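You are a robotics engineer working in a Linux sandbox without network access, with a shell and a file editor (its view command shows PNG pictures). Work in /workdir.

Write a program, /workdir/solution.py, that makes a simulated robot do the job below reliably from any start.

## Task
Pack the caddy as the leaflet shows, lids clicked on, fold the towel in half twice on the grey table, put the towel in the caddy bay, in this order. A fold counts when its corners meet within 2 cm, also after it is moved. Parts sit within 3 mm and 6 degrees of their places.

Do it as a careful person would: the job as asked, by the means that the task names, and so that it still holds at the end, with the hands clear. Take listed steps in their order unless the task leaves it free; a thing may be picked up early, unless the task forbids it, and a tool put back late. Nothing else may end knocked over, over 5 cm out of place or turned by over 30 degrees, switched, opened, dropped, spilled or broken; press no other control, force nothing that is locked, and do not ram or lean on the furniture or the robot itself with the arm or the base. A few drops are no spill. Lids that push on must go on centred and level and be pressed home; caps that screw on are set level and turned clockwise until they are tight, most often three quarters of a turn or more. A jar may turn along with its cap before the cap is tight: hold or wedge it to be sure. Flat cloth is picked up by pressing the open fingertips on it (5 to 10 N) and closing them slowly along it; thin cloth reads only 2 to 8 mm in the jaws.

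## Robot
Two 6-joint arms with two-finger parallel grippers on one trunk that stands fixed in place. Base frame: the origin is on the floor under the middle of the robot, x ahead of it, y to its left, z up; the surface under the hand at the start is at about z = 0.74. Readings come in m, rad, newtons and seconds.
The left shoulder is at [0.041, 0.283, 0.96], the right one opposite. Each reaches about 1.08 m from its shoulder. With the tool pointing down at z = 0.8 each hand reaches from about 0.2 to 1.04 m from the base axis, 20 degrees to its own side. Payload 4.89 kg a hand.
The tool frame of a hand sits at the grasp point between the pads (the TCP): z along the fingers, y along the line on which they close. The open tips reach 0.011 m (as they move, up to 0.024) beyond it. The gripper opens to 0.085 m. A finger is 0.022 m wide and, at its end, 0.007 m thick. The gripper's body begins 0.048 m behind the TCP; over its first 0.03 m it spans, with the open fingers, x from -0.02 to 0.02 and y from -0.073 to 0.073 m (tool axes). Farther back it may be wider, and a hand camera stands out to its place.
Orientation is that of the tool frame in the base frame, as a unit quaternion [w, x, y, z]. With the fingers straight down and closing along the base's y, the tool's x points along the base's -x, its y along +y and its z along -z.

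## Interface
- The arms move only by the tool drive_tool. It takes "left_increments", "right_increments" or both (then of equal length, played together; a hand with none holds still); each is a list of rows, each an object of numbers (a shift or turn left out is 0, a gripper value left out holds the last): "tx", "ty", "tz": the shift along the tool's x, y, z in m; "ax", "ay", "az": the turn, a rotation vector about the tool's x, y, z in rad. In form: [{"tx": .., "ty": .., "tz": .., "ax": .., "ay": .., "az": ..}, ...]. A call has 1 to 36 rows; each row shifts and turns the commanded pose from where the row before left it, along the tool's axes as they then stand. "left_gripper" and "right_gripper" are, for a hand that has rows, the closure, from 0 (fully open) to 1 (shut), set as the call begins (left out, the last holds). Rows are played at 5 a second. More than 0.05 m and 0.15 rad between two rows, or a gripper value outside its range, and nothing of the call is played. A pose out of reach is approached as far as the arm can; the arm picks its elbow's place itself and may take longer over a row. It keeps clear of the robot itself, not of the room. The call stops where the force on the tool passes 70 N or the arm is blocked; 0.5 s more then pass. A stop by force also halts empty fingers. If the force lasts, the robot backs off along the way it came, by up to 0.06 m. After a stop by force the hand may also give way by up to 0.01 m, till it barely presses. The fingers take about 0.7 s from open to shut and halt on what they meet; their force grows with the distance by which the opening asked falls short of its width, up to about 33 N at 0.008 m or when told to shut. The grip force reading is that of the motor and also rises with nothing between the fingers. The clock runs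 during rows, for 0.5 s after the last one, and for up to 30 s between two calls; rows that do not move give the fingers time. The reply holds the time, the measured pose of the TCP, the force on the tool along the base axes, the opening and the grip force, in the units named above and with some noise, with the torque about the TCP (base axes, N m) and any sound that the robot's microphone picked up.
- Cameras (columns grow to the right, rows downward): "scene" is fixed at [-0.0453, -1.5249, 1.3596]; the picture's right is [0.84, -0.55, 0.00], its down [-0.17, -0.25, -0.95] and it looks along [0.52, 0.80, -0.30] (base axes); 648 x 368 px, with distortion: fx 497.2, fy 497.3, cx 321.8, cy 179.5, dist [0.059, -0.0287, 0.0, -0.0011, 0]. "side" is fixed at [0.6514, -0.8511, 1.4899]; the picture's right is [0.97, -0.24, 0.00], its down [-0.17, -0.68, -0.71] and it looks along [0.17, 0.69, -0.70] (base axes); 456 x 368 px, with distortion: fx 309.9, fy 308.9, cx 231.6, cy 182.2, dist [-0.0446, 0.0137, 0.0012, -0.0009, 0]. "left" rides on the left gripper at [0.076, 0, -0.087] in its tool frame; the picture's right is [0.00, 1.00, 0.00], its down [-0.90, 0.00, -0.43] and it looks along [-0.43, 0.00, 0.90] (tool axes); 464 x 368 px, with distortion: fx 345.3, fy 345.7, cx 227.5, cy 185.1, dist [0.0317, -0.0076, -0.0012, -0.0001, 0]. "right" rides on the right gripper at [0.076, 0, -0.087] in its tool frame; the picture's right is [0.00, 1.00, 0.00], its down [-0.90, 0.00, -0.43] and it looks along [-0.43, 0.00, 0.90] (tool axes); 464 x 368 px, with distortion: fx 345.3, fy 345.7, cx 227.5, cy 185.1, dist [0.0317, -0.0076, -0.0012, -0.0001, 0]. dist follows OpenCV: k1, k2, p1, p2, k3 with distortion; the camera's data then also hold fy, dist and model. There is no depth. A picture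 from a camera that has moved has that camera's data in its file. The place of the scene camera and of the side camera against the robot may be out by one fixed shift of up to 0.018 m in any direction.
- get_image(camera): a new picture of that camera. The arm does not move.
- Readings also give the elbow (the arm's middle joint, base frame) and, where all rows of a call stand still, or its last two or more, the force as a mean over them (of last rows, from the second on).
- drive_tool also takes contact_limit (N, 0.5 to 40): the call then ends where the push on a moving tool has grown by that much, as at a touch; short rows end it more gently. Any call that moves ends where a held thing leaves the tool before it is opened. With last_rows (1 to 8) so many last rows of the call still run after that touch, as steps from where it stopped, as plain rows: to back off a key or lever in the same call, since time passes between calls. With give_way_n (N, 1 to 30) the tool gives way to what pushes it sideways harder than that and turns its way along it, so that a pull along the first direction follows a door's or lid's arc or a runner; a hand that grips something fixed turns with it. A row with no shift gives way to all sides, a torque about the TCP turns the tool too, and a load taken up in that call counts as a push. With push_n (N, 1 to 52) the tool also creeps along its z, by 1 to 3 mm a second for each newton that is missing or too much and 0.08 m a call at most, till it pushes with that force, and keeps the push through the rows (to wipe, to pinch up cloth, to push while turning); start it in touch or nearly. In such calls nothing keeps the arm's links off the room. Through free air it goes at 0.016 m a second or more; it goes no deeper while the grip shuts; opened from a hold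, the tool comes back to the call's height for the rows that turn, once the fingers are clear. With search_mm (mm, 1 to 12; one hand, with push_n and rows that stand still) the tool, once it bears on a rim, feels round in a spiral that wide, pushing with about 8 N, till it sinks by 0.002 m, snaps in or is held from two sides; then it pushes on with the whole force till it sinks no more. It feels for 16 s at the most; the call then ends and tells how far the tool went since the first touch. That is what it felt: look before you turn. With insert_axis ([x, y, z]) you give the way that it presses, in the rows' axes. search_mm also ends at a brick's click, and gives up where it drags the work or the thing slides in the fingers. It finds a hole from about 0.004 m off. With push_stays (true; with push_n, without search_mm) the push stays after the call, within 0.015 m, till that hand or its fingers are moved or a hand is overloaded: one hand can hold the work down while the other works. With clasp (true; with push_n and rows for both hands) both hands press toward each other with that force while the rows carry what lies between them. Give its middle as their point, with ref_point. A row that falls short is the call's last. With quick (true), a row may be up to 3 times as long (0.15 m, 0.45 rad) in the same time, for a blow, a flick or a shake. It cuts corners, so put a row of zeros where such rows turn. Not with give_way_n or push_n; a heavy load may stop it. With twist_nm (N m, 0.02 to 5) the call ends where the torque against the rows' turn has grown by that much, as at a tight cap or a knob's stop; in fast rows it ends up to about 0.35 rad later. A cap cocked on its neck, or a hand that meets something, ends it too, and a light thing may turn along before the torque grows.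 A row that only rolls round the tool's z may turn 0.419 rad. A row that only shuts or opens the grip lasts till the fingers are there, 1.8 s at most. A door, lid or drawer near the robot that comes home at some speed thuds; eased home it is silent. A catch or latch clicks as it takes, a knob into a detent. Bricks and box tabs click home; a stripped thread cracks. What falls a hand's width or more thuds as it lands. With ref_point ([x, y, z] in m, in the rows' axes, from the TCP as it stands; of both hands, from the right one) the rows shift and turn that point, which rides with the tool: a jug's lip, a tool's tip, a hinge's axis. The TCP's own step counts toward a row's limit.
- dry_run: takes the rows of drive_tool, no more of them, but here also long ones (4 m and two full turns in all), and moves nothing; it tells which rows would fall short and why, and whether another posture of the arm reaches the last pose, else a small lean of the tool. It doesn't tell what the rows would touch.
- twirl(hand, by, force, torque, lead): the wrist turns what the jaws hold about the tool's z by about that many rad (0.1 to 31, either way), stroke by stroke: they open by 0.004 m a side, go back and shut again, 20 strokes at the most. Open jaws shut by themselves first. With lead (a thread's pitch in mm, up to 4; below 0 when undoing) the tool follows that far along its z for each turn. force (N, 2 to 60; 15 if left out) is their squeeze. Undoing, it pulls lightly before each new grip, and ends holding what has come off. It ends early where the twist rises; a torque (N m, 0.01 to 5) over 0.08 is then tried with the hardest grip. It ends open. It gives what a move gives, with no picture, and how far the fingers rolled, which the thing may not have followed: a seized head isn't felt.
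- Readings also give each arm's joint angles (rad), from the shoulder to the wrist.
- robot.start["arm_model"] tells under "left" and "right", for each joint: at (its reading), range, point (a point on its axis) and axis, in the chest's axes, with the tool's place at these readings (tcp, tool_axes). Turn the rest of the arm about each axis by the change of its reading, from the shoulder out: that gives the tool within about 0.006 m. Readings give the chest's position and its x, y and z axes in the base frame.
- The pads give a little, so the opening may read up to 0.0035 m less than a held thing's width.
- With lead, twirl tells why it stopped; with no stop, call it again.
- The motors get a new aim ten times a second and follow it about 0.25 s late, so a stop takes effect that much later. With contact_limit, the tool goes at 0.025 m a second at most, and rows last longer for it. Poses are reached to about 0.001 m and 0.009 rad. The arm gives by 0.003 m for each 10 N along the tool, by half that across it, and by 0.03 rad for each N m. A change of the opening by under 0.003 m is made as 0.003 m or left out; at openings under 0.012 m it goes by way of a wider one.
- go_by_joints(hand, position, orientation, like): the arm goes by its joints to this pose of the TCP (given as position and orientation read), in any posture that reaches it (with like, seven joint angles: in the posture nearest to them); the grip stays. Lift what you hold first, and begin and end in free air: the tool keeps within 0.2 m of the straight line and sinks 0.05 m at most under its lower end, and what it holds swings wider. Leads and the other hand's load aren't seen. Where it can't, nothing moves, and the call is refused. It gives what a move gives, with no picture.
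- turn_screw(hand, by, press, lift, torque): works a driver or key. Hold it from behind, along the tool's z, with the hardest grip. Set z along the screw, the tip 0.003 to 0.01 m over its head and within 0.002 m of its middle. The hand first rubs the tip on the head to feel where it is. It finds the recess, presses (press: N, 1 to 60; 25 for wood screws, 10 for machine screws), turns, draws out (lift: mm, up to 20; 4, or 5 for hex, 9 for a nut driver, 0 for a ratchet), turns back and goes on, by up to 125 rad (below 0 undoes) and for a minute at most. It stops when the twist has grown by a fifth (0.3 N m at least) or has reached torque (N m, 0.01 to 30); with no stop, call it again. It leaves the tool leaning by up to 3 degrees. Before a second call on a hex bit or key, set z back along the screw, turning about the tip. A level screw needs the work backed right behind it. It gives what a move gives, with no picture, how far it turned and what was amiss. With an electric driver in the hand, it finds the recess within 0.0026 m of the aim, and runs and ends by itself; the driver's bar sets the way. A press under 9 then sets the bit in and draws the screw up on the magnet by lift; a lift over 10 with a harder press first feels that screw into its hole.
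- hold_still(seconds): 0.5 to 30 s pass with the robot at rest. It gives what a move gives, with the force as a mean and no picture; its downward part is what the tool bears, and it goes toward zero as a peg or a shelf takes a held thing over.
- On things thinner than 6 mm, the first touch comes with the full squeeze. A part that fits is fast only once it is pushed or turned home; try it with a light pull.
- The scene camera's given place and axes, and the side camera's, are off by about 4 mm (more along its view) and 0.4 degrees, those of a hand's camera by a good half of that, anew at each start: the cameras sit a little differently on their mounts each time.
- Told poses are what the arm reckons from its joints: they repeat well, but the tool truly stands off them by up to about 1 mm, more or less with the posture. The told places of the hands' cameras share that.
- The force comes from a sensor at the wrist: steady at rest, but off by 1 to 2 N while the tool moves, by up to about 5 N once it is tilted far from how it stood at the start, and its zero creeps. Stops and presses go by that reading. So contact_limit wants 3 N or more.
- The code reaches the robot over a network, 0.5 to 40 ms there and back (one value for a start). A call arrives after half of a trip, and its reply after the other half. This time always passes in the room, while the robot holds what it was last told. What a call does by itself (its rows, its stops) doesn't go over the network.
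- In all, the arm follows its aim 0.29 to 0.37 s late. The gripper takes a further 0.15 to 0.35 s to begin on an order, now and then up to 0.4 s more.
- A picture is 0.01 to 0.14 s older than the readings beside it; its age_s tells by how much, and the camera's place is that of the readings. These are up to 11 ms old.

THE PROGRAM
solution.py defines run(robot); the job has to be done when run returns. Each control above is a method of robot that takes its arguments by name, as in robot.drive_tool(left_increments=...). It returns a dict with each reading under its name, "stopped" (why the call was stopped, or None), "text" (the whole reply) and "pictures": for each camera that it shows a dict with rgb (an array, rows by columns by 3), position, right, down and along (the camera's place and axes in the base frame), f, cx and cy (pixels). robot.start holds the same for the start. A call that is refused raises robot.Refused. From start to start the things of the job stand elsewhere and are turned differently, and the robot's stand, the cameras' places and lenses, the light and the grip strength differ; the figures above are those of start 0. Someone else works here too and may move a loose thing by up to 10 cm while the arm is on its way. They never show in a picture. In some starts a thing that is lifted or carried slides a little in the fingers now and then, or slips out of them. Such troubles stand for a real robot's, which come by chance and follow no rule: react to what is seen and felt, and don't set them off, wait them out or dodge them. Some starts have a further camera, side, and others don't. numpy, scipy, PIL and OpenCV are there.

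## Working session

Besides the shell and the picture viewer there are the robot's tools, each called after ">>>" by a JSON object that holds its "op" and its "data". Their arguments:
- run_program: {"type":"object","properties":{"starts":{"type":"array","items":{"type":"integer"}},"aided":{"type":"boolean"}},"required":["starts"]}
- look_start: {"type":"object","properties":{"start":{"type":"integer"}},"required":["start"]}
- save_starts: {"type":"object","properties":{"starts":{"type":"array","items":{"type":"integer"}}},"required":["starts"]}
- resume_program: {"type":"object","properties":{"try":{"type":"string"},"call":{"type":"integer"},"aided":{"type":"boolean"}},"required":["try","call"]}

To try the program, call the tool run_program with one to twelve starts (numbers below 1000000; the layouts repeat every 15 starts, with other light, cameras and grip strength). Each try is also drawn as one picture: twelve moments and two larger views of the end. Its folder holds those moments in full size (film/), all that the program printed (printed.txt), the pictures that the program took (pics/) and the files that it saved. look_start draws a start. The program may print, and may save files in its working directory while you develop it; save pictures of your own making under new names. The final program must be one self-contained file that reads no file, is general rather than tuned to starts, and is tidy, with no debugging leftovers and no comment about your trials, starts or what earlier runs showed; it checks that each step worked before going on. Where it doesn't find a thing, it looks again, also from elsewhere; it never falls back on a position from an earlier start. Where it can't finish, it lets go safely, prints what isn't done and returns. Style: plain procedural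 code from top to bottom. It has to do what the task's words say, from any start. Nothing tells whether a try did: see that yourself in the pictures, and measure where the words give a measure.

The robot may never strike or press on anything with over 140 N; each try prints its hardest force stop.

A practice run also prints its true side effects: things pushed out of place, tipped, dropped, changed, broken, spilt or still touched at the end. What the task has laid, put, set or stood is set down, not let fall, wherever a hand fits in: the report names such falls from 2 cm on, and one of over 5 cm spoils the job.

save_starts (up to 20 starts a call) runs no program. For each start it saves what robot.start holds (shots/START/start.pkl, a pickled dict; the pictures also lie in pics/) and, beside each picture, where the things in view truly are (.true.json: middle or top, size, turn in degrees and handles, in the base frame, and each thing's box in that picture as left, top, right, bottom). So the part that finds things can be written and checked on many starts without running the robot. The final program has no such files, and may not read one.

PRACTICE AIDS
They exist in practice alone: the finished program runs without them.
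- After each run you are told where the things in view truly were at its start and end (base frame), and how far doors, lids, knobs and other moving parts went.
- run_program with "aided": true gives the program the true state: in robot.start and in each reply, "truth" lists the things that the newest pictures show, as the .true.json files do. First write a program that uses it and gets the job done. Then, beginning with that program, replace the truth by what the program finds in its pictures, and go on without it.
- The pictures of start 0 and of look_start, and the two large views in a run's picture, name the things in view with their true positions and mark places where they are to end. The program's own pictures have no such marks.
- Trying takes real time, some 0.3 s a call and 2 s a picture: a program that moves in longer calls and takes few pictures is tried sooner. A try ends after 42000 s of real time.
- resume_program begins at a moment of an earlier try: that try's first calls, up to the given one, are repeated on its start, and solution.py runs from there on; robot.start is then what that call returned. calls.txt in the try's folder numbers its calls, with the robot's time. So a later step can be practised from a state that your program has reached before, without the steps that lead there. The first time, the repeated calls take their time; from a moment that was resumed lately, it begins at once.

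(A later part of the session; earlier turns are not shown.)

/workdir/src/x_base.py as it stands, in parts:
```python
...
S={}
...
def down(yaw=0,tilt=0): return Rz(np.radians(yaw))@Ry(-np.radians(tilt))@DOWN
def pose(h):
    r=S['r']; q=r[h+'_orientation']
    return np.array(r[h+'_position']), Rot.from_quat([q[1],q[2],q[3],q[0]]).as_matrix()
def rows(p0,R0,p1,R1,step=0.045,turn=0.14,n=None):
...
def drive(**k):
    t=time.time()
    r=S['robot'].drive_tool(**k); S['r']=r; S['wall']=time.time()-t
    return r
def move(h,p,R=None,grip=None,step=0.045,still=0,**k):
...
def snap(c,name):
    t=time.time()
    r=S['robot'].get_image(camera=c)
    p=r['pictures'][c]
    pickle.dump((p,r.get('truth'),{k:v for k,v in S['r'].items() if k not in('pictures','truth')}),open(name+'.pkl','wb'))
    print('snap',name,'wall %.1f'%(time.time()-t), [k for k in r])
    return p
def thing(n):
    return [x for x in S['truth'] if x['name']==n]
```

View /workdir/v/a.png

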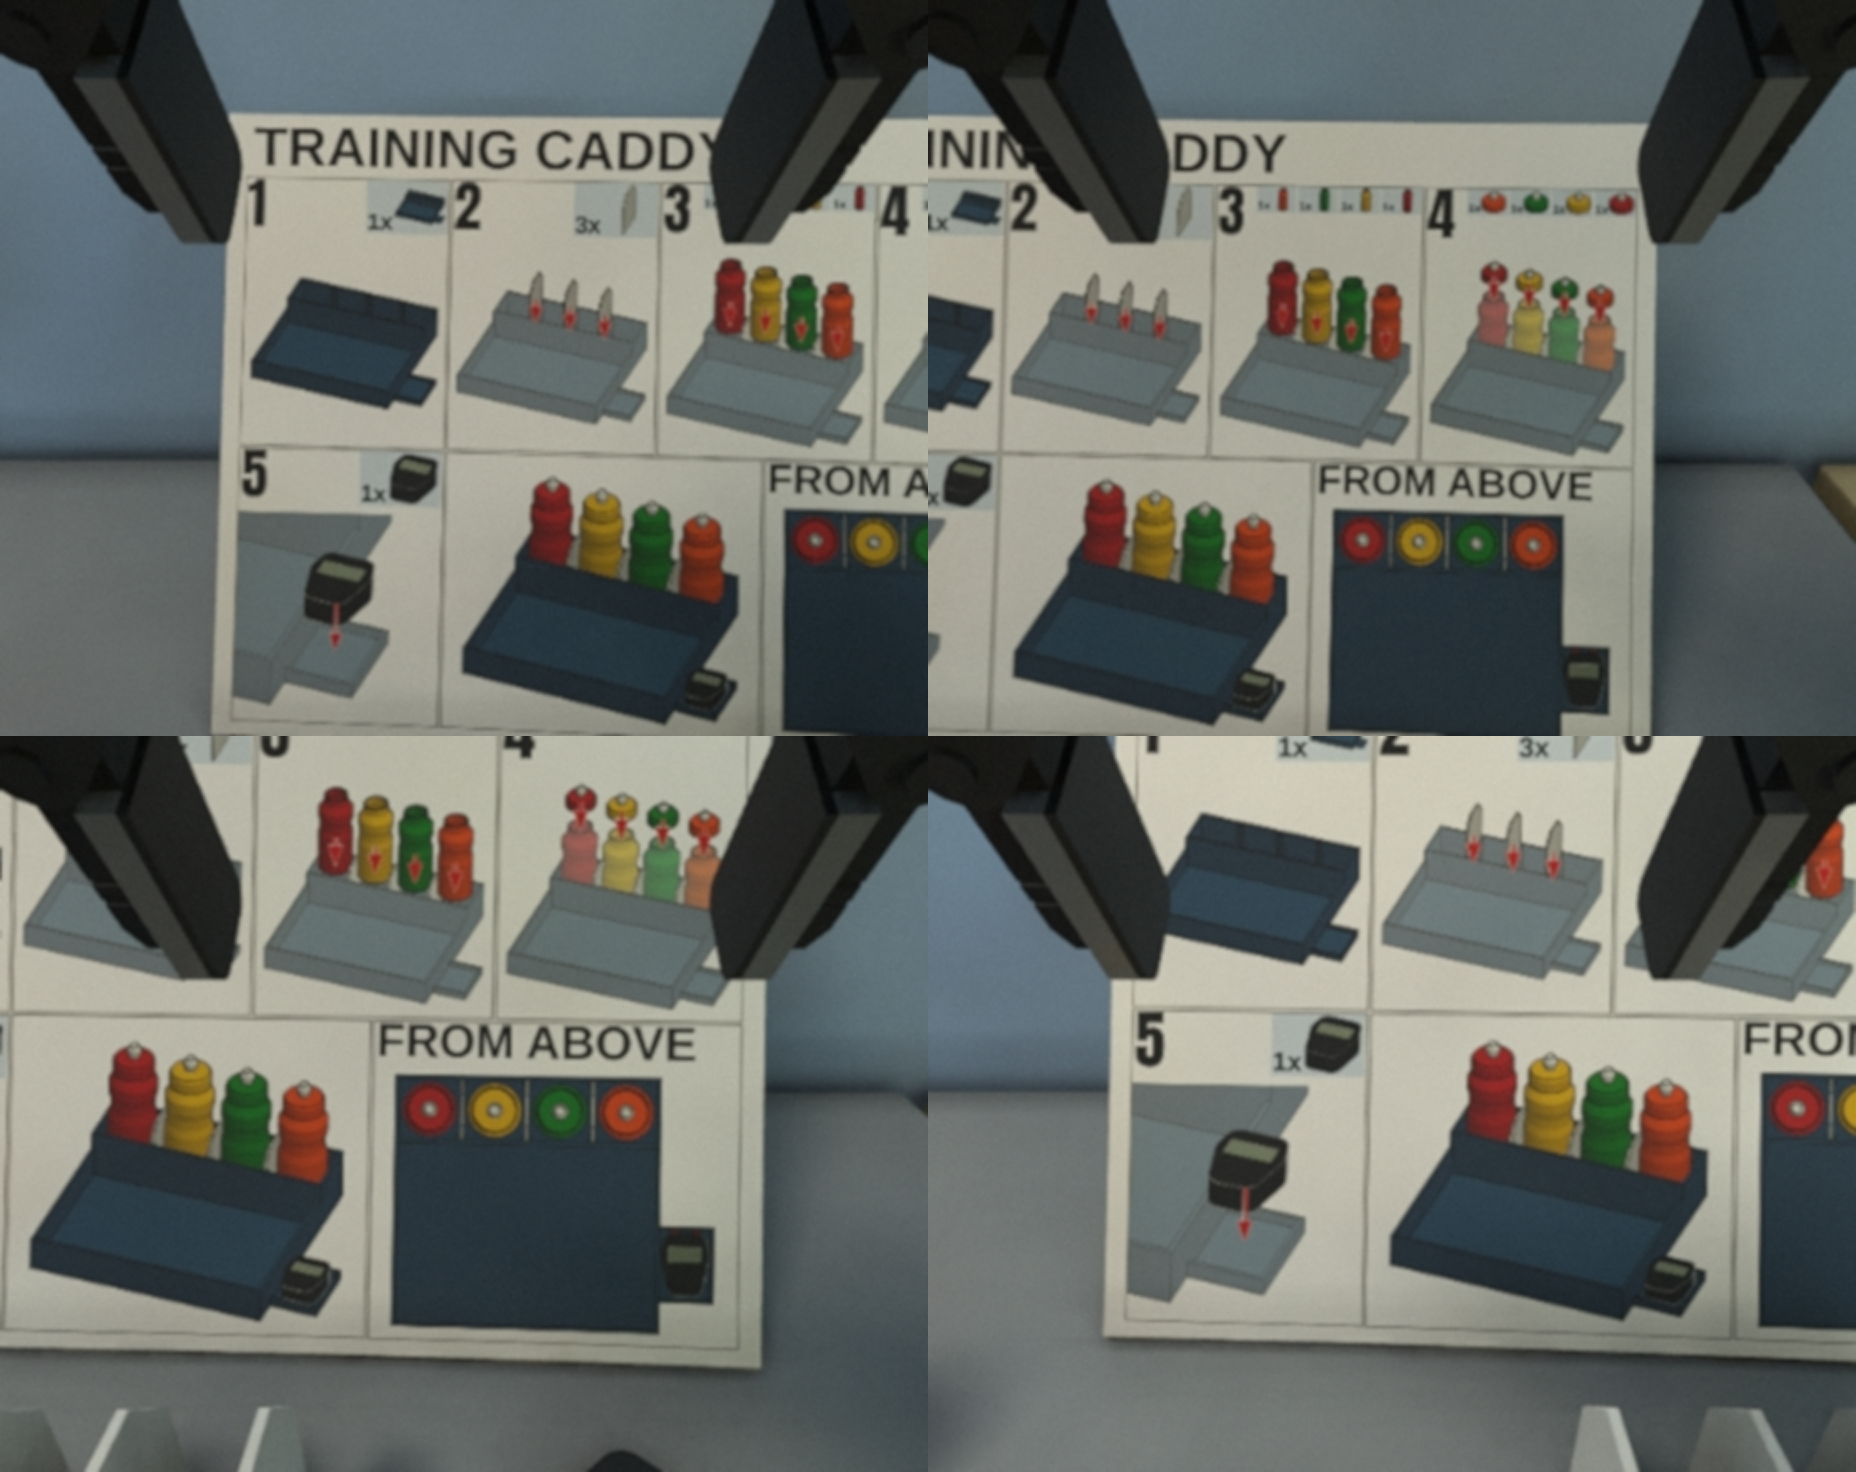

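View /workdir/v/b.png

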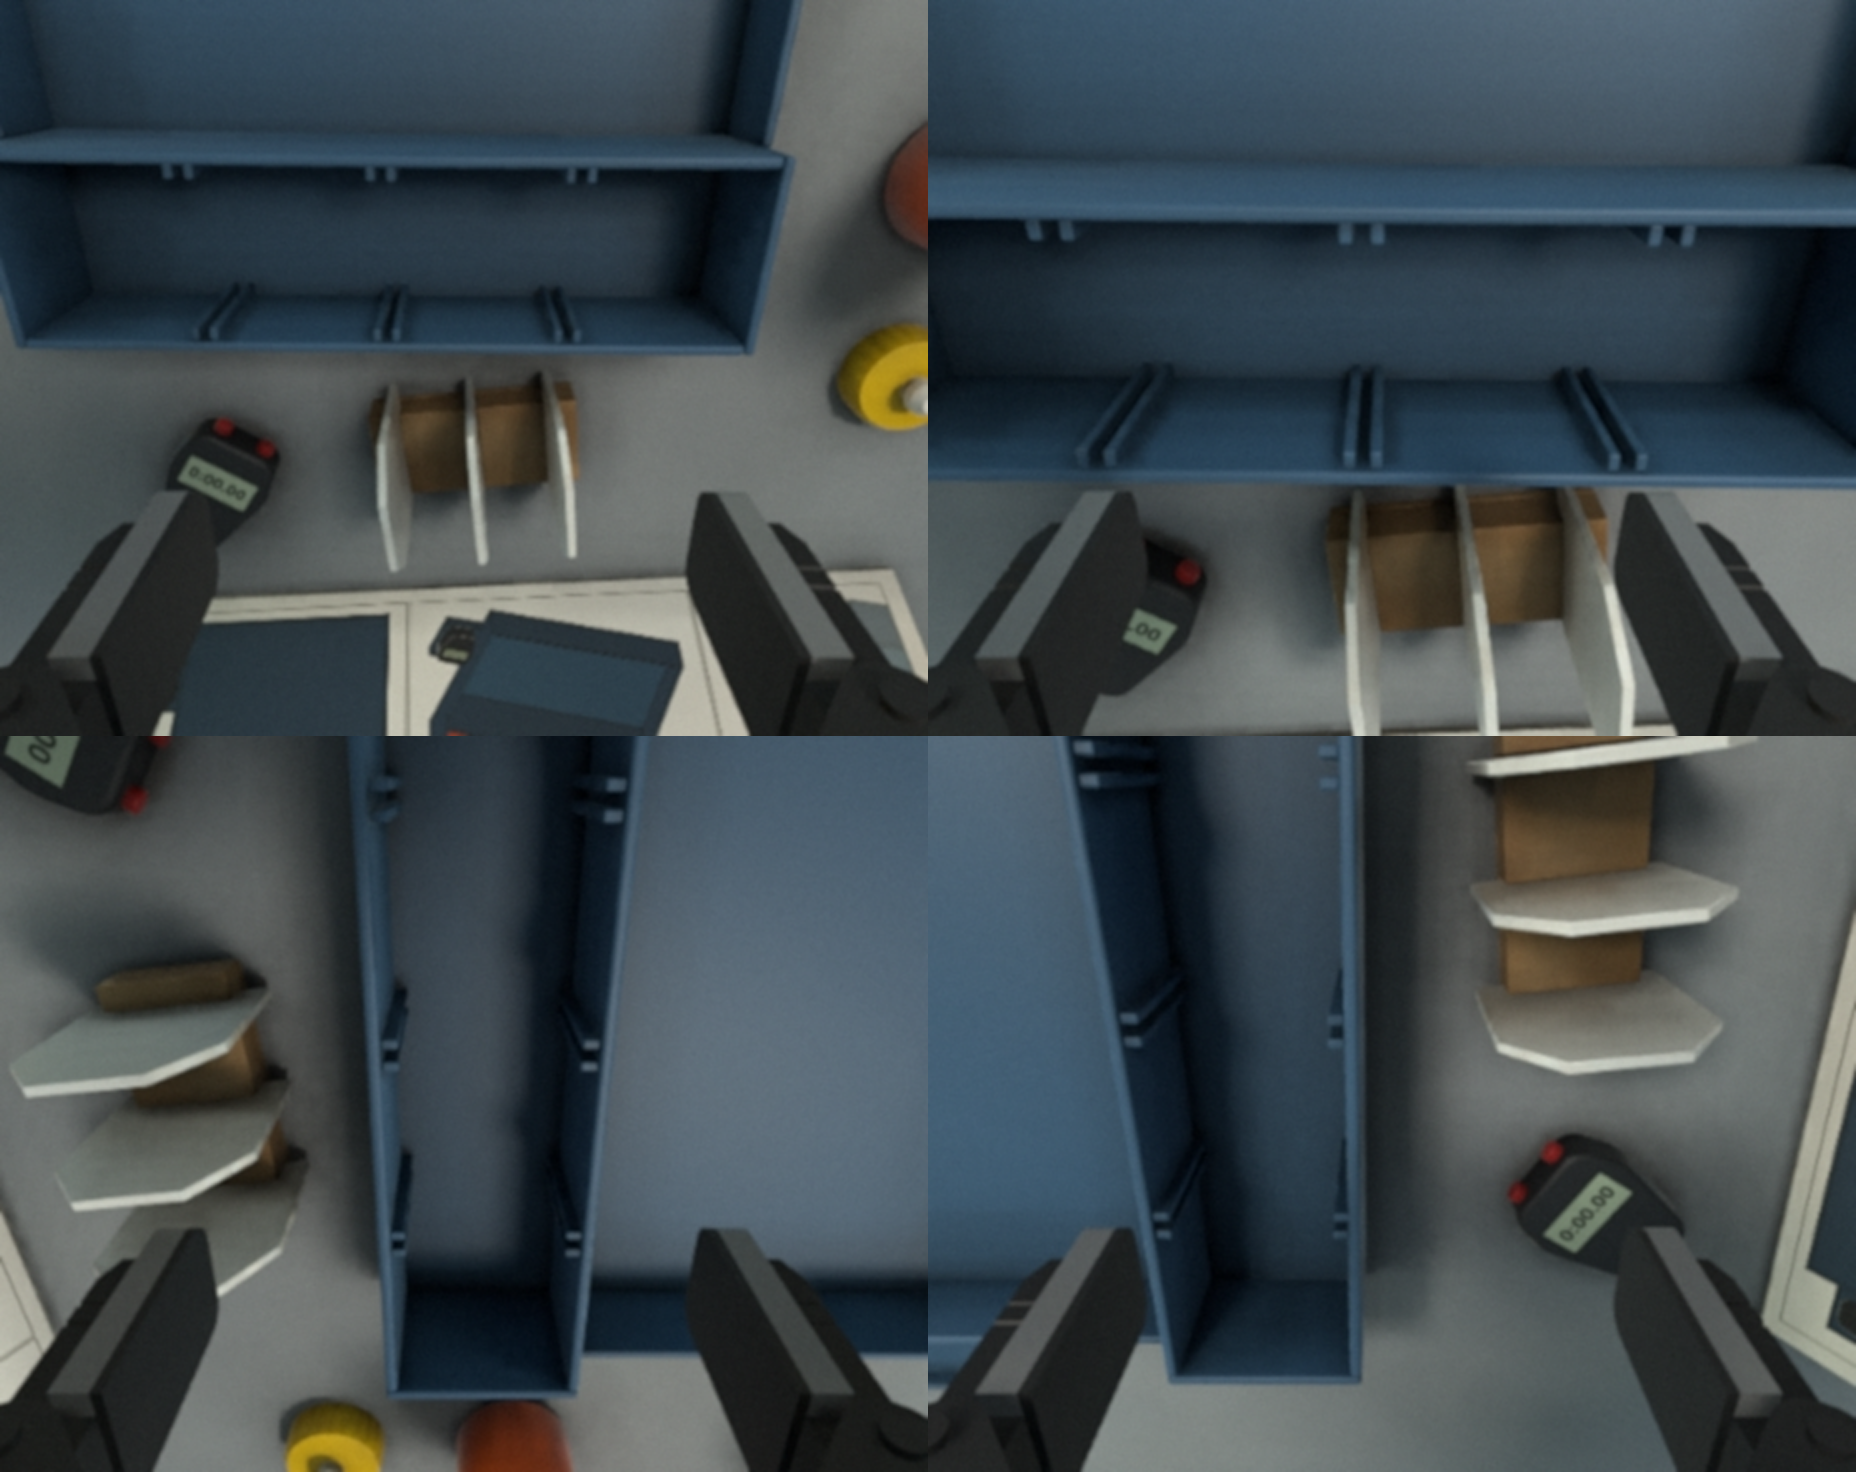

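View /workdir/v/c.png

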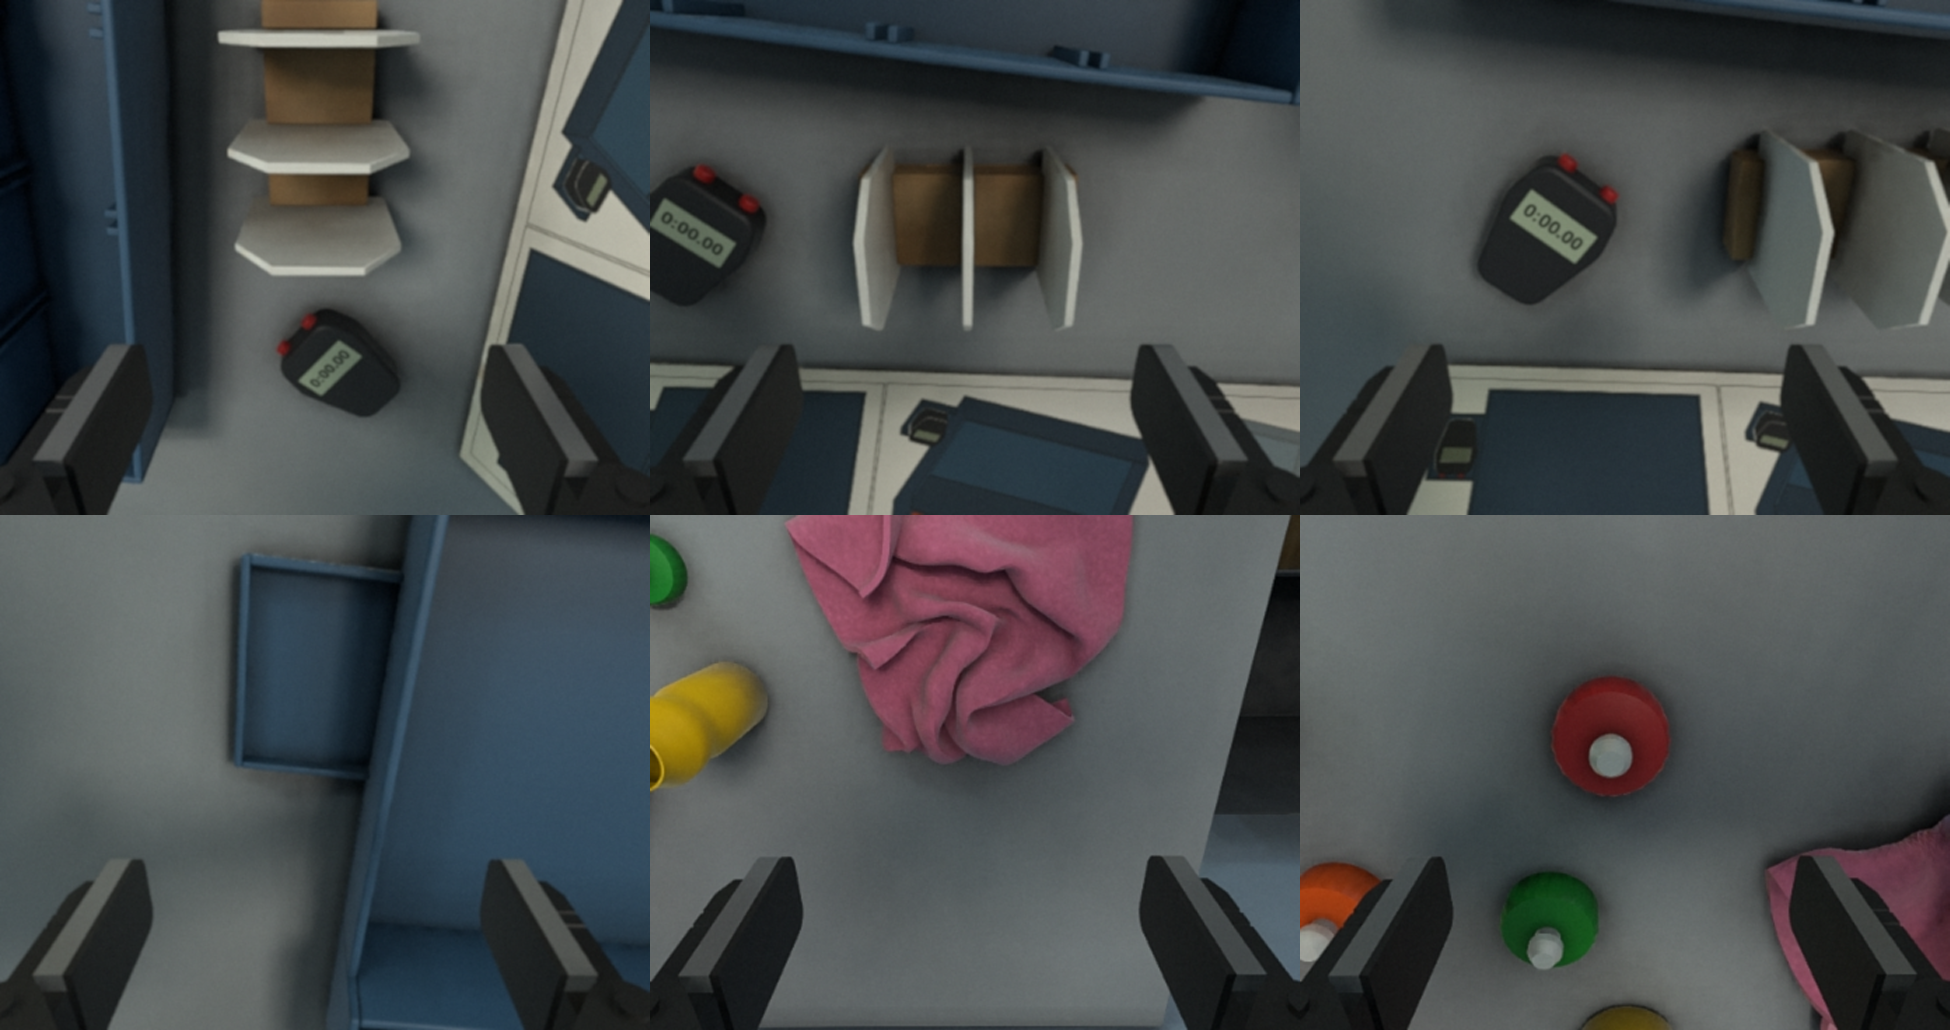

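View /workdir/v/d.png

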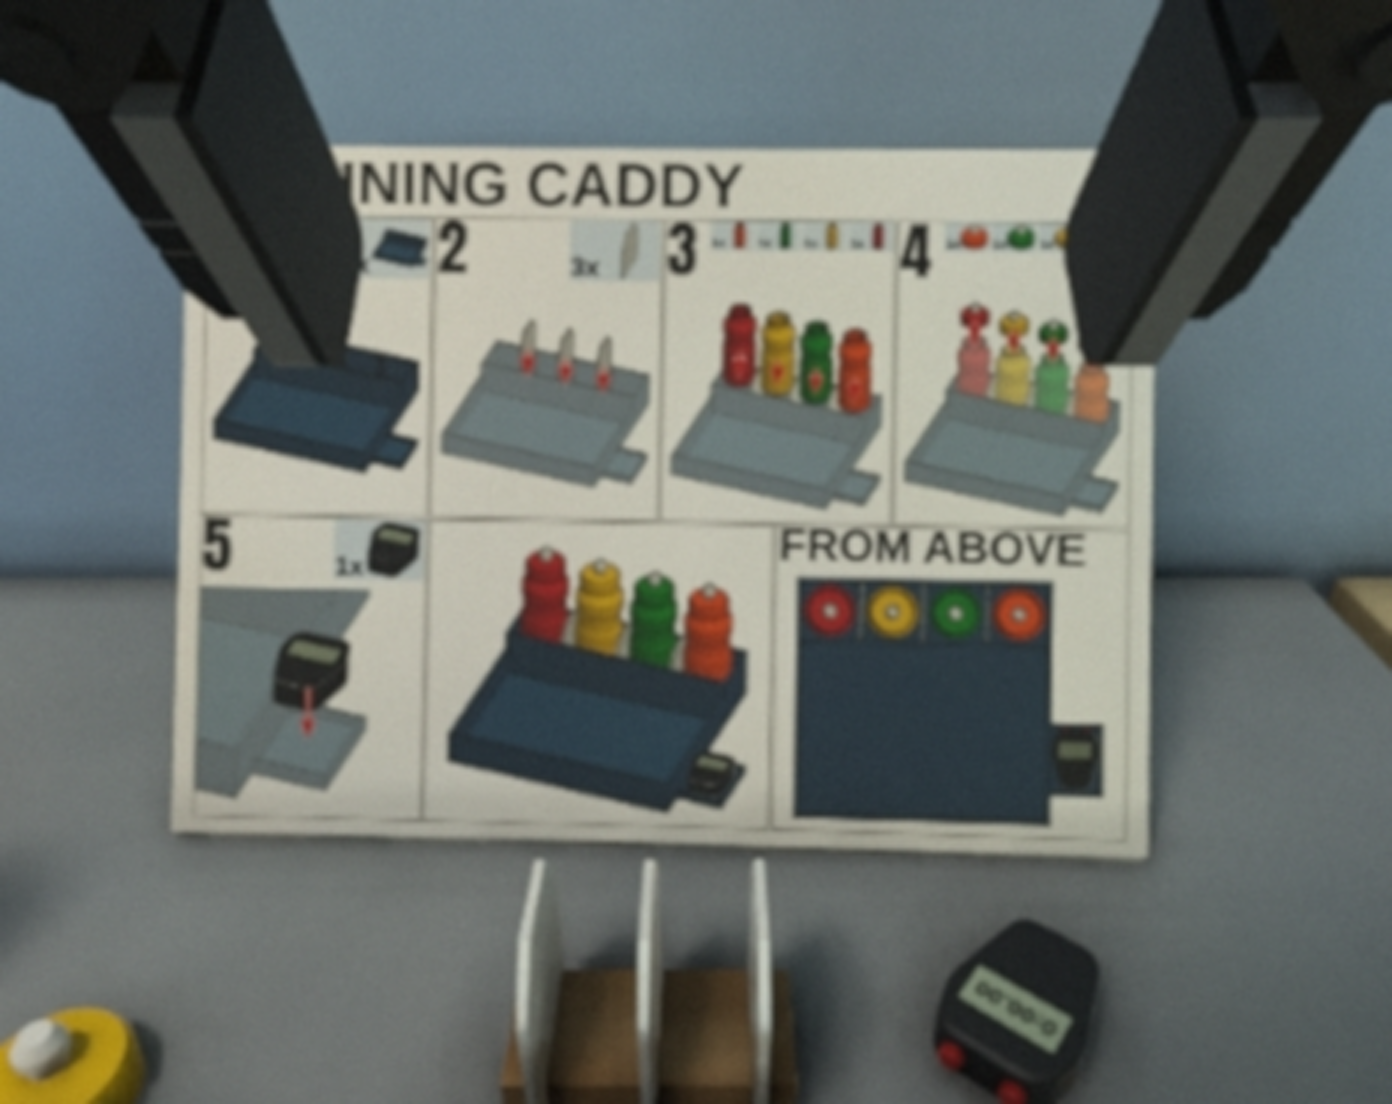

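```bash
cd /workdir; cat >> src/x_base.py <<'E'
def both(pl,Rl,pr,Rr,step=0.045,still=0,gl=None,gr=None,**k):
    a=pose('left'); b=pose('right'); pl=np.array(pl,float); pr=np.array(pr,float)
    n=max(len(rows(*a,pl,Rl,step)),len(rows(*b,pr,Rr,step)))
    A=rows(*a,pl,Rl,n=n)+[{'tx':0.}]*still; B=rows(*b,pr,Rr,n=n)+[{'tx':0.}]*still
    if gl is not None: k['left_gripper']=gl
    if gr is not None: k['right_gripper']=gr
    for i in range(0,len(A),36):
        r=drive(left_increments=A[i:i+36],right_increments=B[i:i+36],**k)
        if r['stopped']: break
    print('both',pl,pr,'err',(pose('left')[0]-pl)*1000,(pose('right')[0]-pr)*1000,'F',r['left_force'],r['right_force'],'open',r['left_opening'],r['right_opening'],'stop',r['stopped'],'t',r['t'],'wall %.1f'%S['wall'])
    return r
def rep(h,tag):
    r=S['r']; print(tag,r[h+'_position'],'F',r[h+'_force'],'open',r[h+'_opening'],'gf',r[h+'_gripper_force'],'stop',r['stopped'],'t',r['t'],'wall %.1f'%S['wall'],[l for l in r['text'].split('\n') if not l.startswith(('left','right','chest','t:'))])
def still(h,n,grip=None,**k):
    if grip is not None: k[h+'_gripper']=grip
    return drive(**{h+'_increments':[{'tx':0.}]*n},**k)
E
cat > src/x2.py <<'E'
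def run(robot):
    S['robot']=robot; S['r']=robot.start; S['truth']=robot.start['truth']
    print('clock',time.time())
    tw=thing('towel')[0]; c=np.array(tw['own_corners'][3]); m=np.array(tw['centre'])
    both([0.70,0.10,1.2],down(),[0.70,-0.45,1.2],down(),still=1)
    snap('left','surveyL'); snap('right','surveyR')
    d=m-c; d[2]=0; d/=np.linalg.norm(d)
    yaw=np.degrees(np.arctan2(d[1],d[0]))+90
    p=c+d*0.035
    R=down(yaw)
    h='left'
    move(h,[p[0],p[1],0.85],R,grip=0.5,still=1); snap(h,'above')
    move(h,[p[0],p[1],0.775],R)
    move(h,[p[0],p[1],0.745],R,contact_limit=4,step=0.003); rep(h,'touch')
    still(h,4,push_n=7); rep(h,'push'); snap(h,'touch')
    for g in (0.6,0.7,0.8,0.9,1.0):
        still(h,2,grip=g,push_n=7); rep(h,'g%.1f'%g)
    snap(h,'pinched')
    move(h,[p[0],p[1],0.82],R,step=0.02); snap(h,'lift1')
    move(h,[m[0]-0.03,m[1],1.0],R,step=0.03); snap('scene','lift2')
    move(h,[m[0]-0.03,m[1],1.22],R,step=0.03,still=4); snap('scene','lift3'); snap('side','lift3s'); r=snap(h,'lift3h')
    print(robot.get_image(camera='scene')['truth'])
    print('clock',time.time())
E
cat src/x_base.py src/x2.py > solution.py
```

```text
(no output)
```

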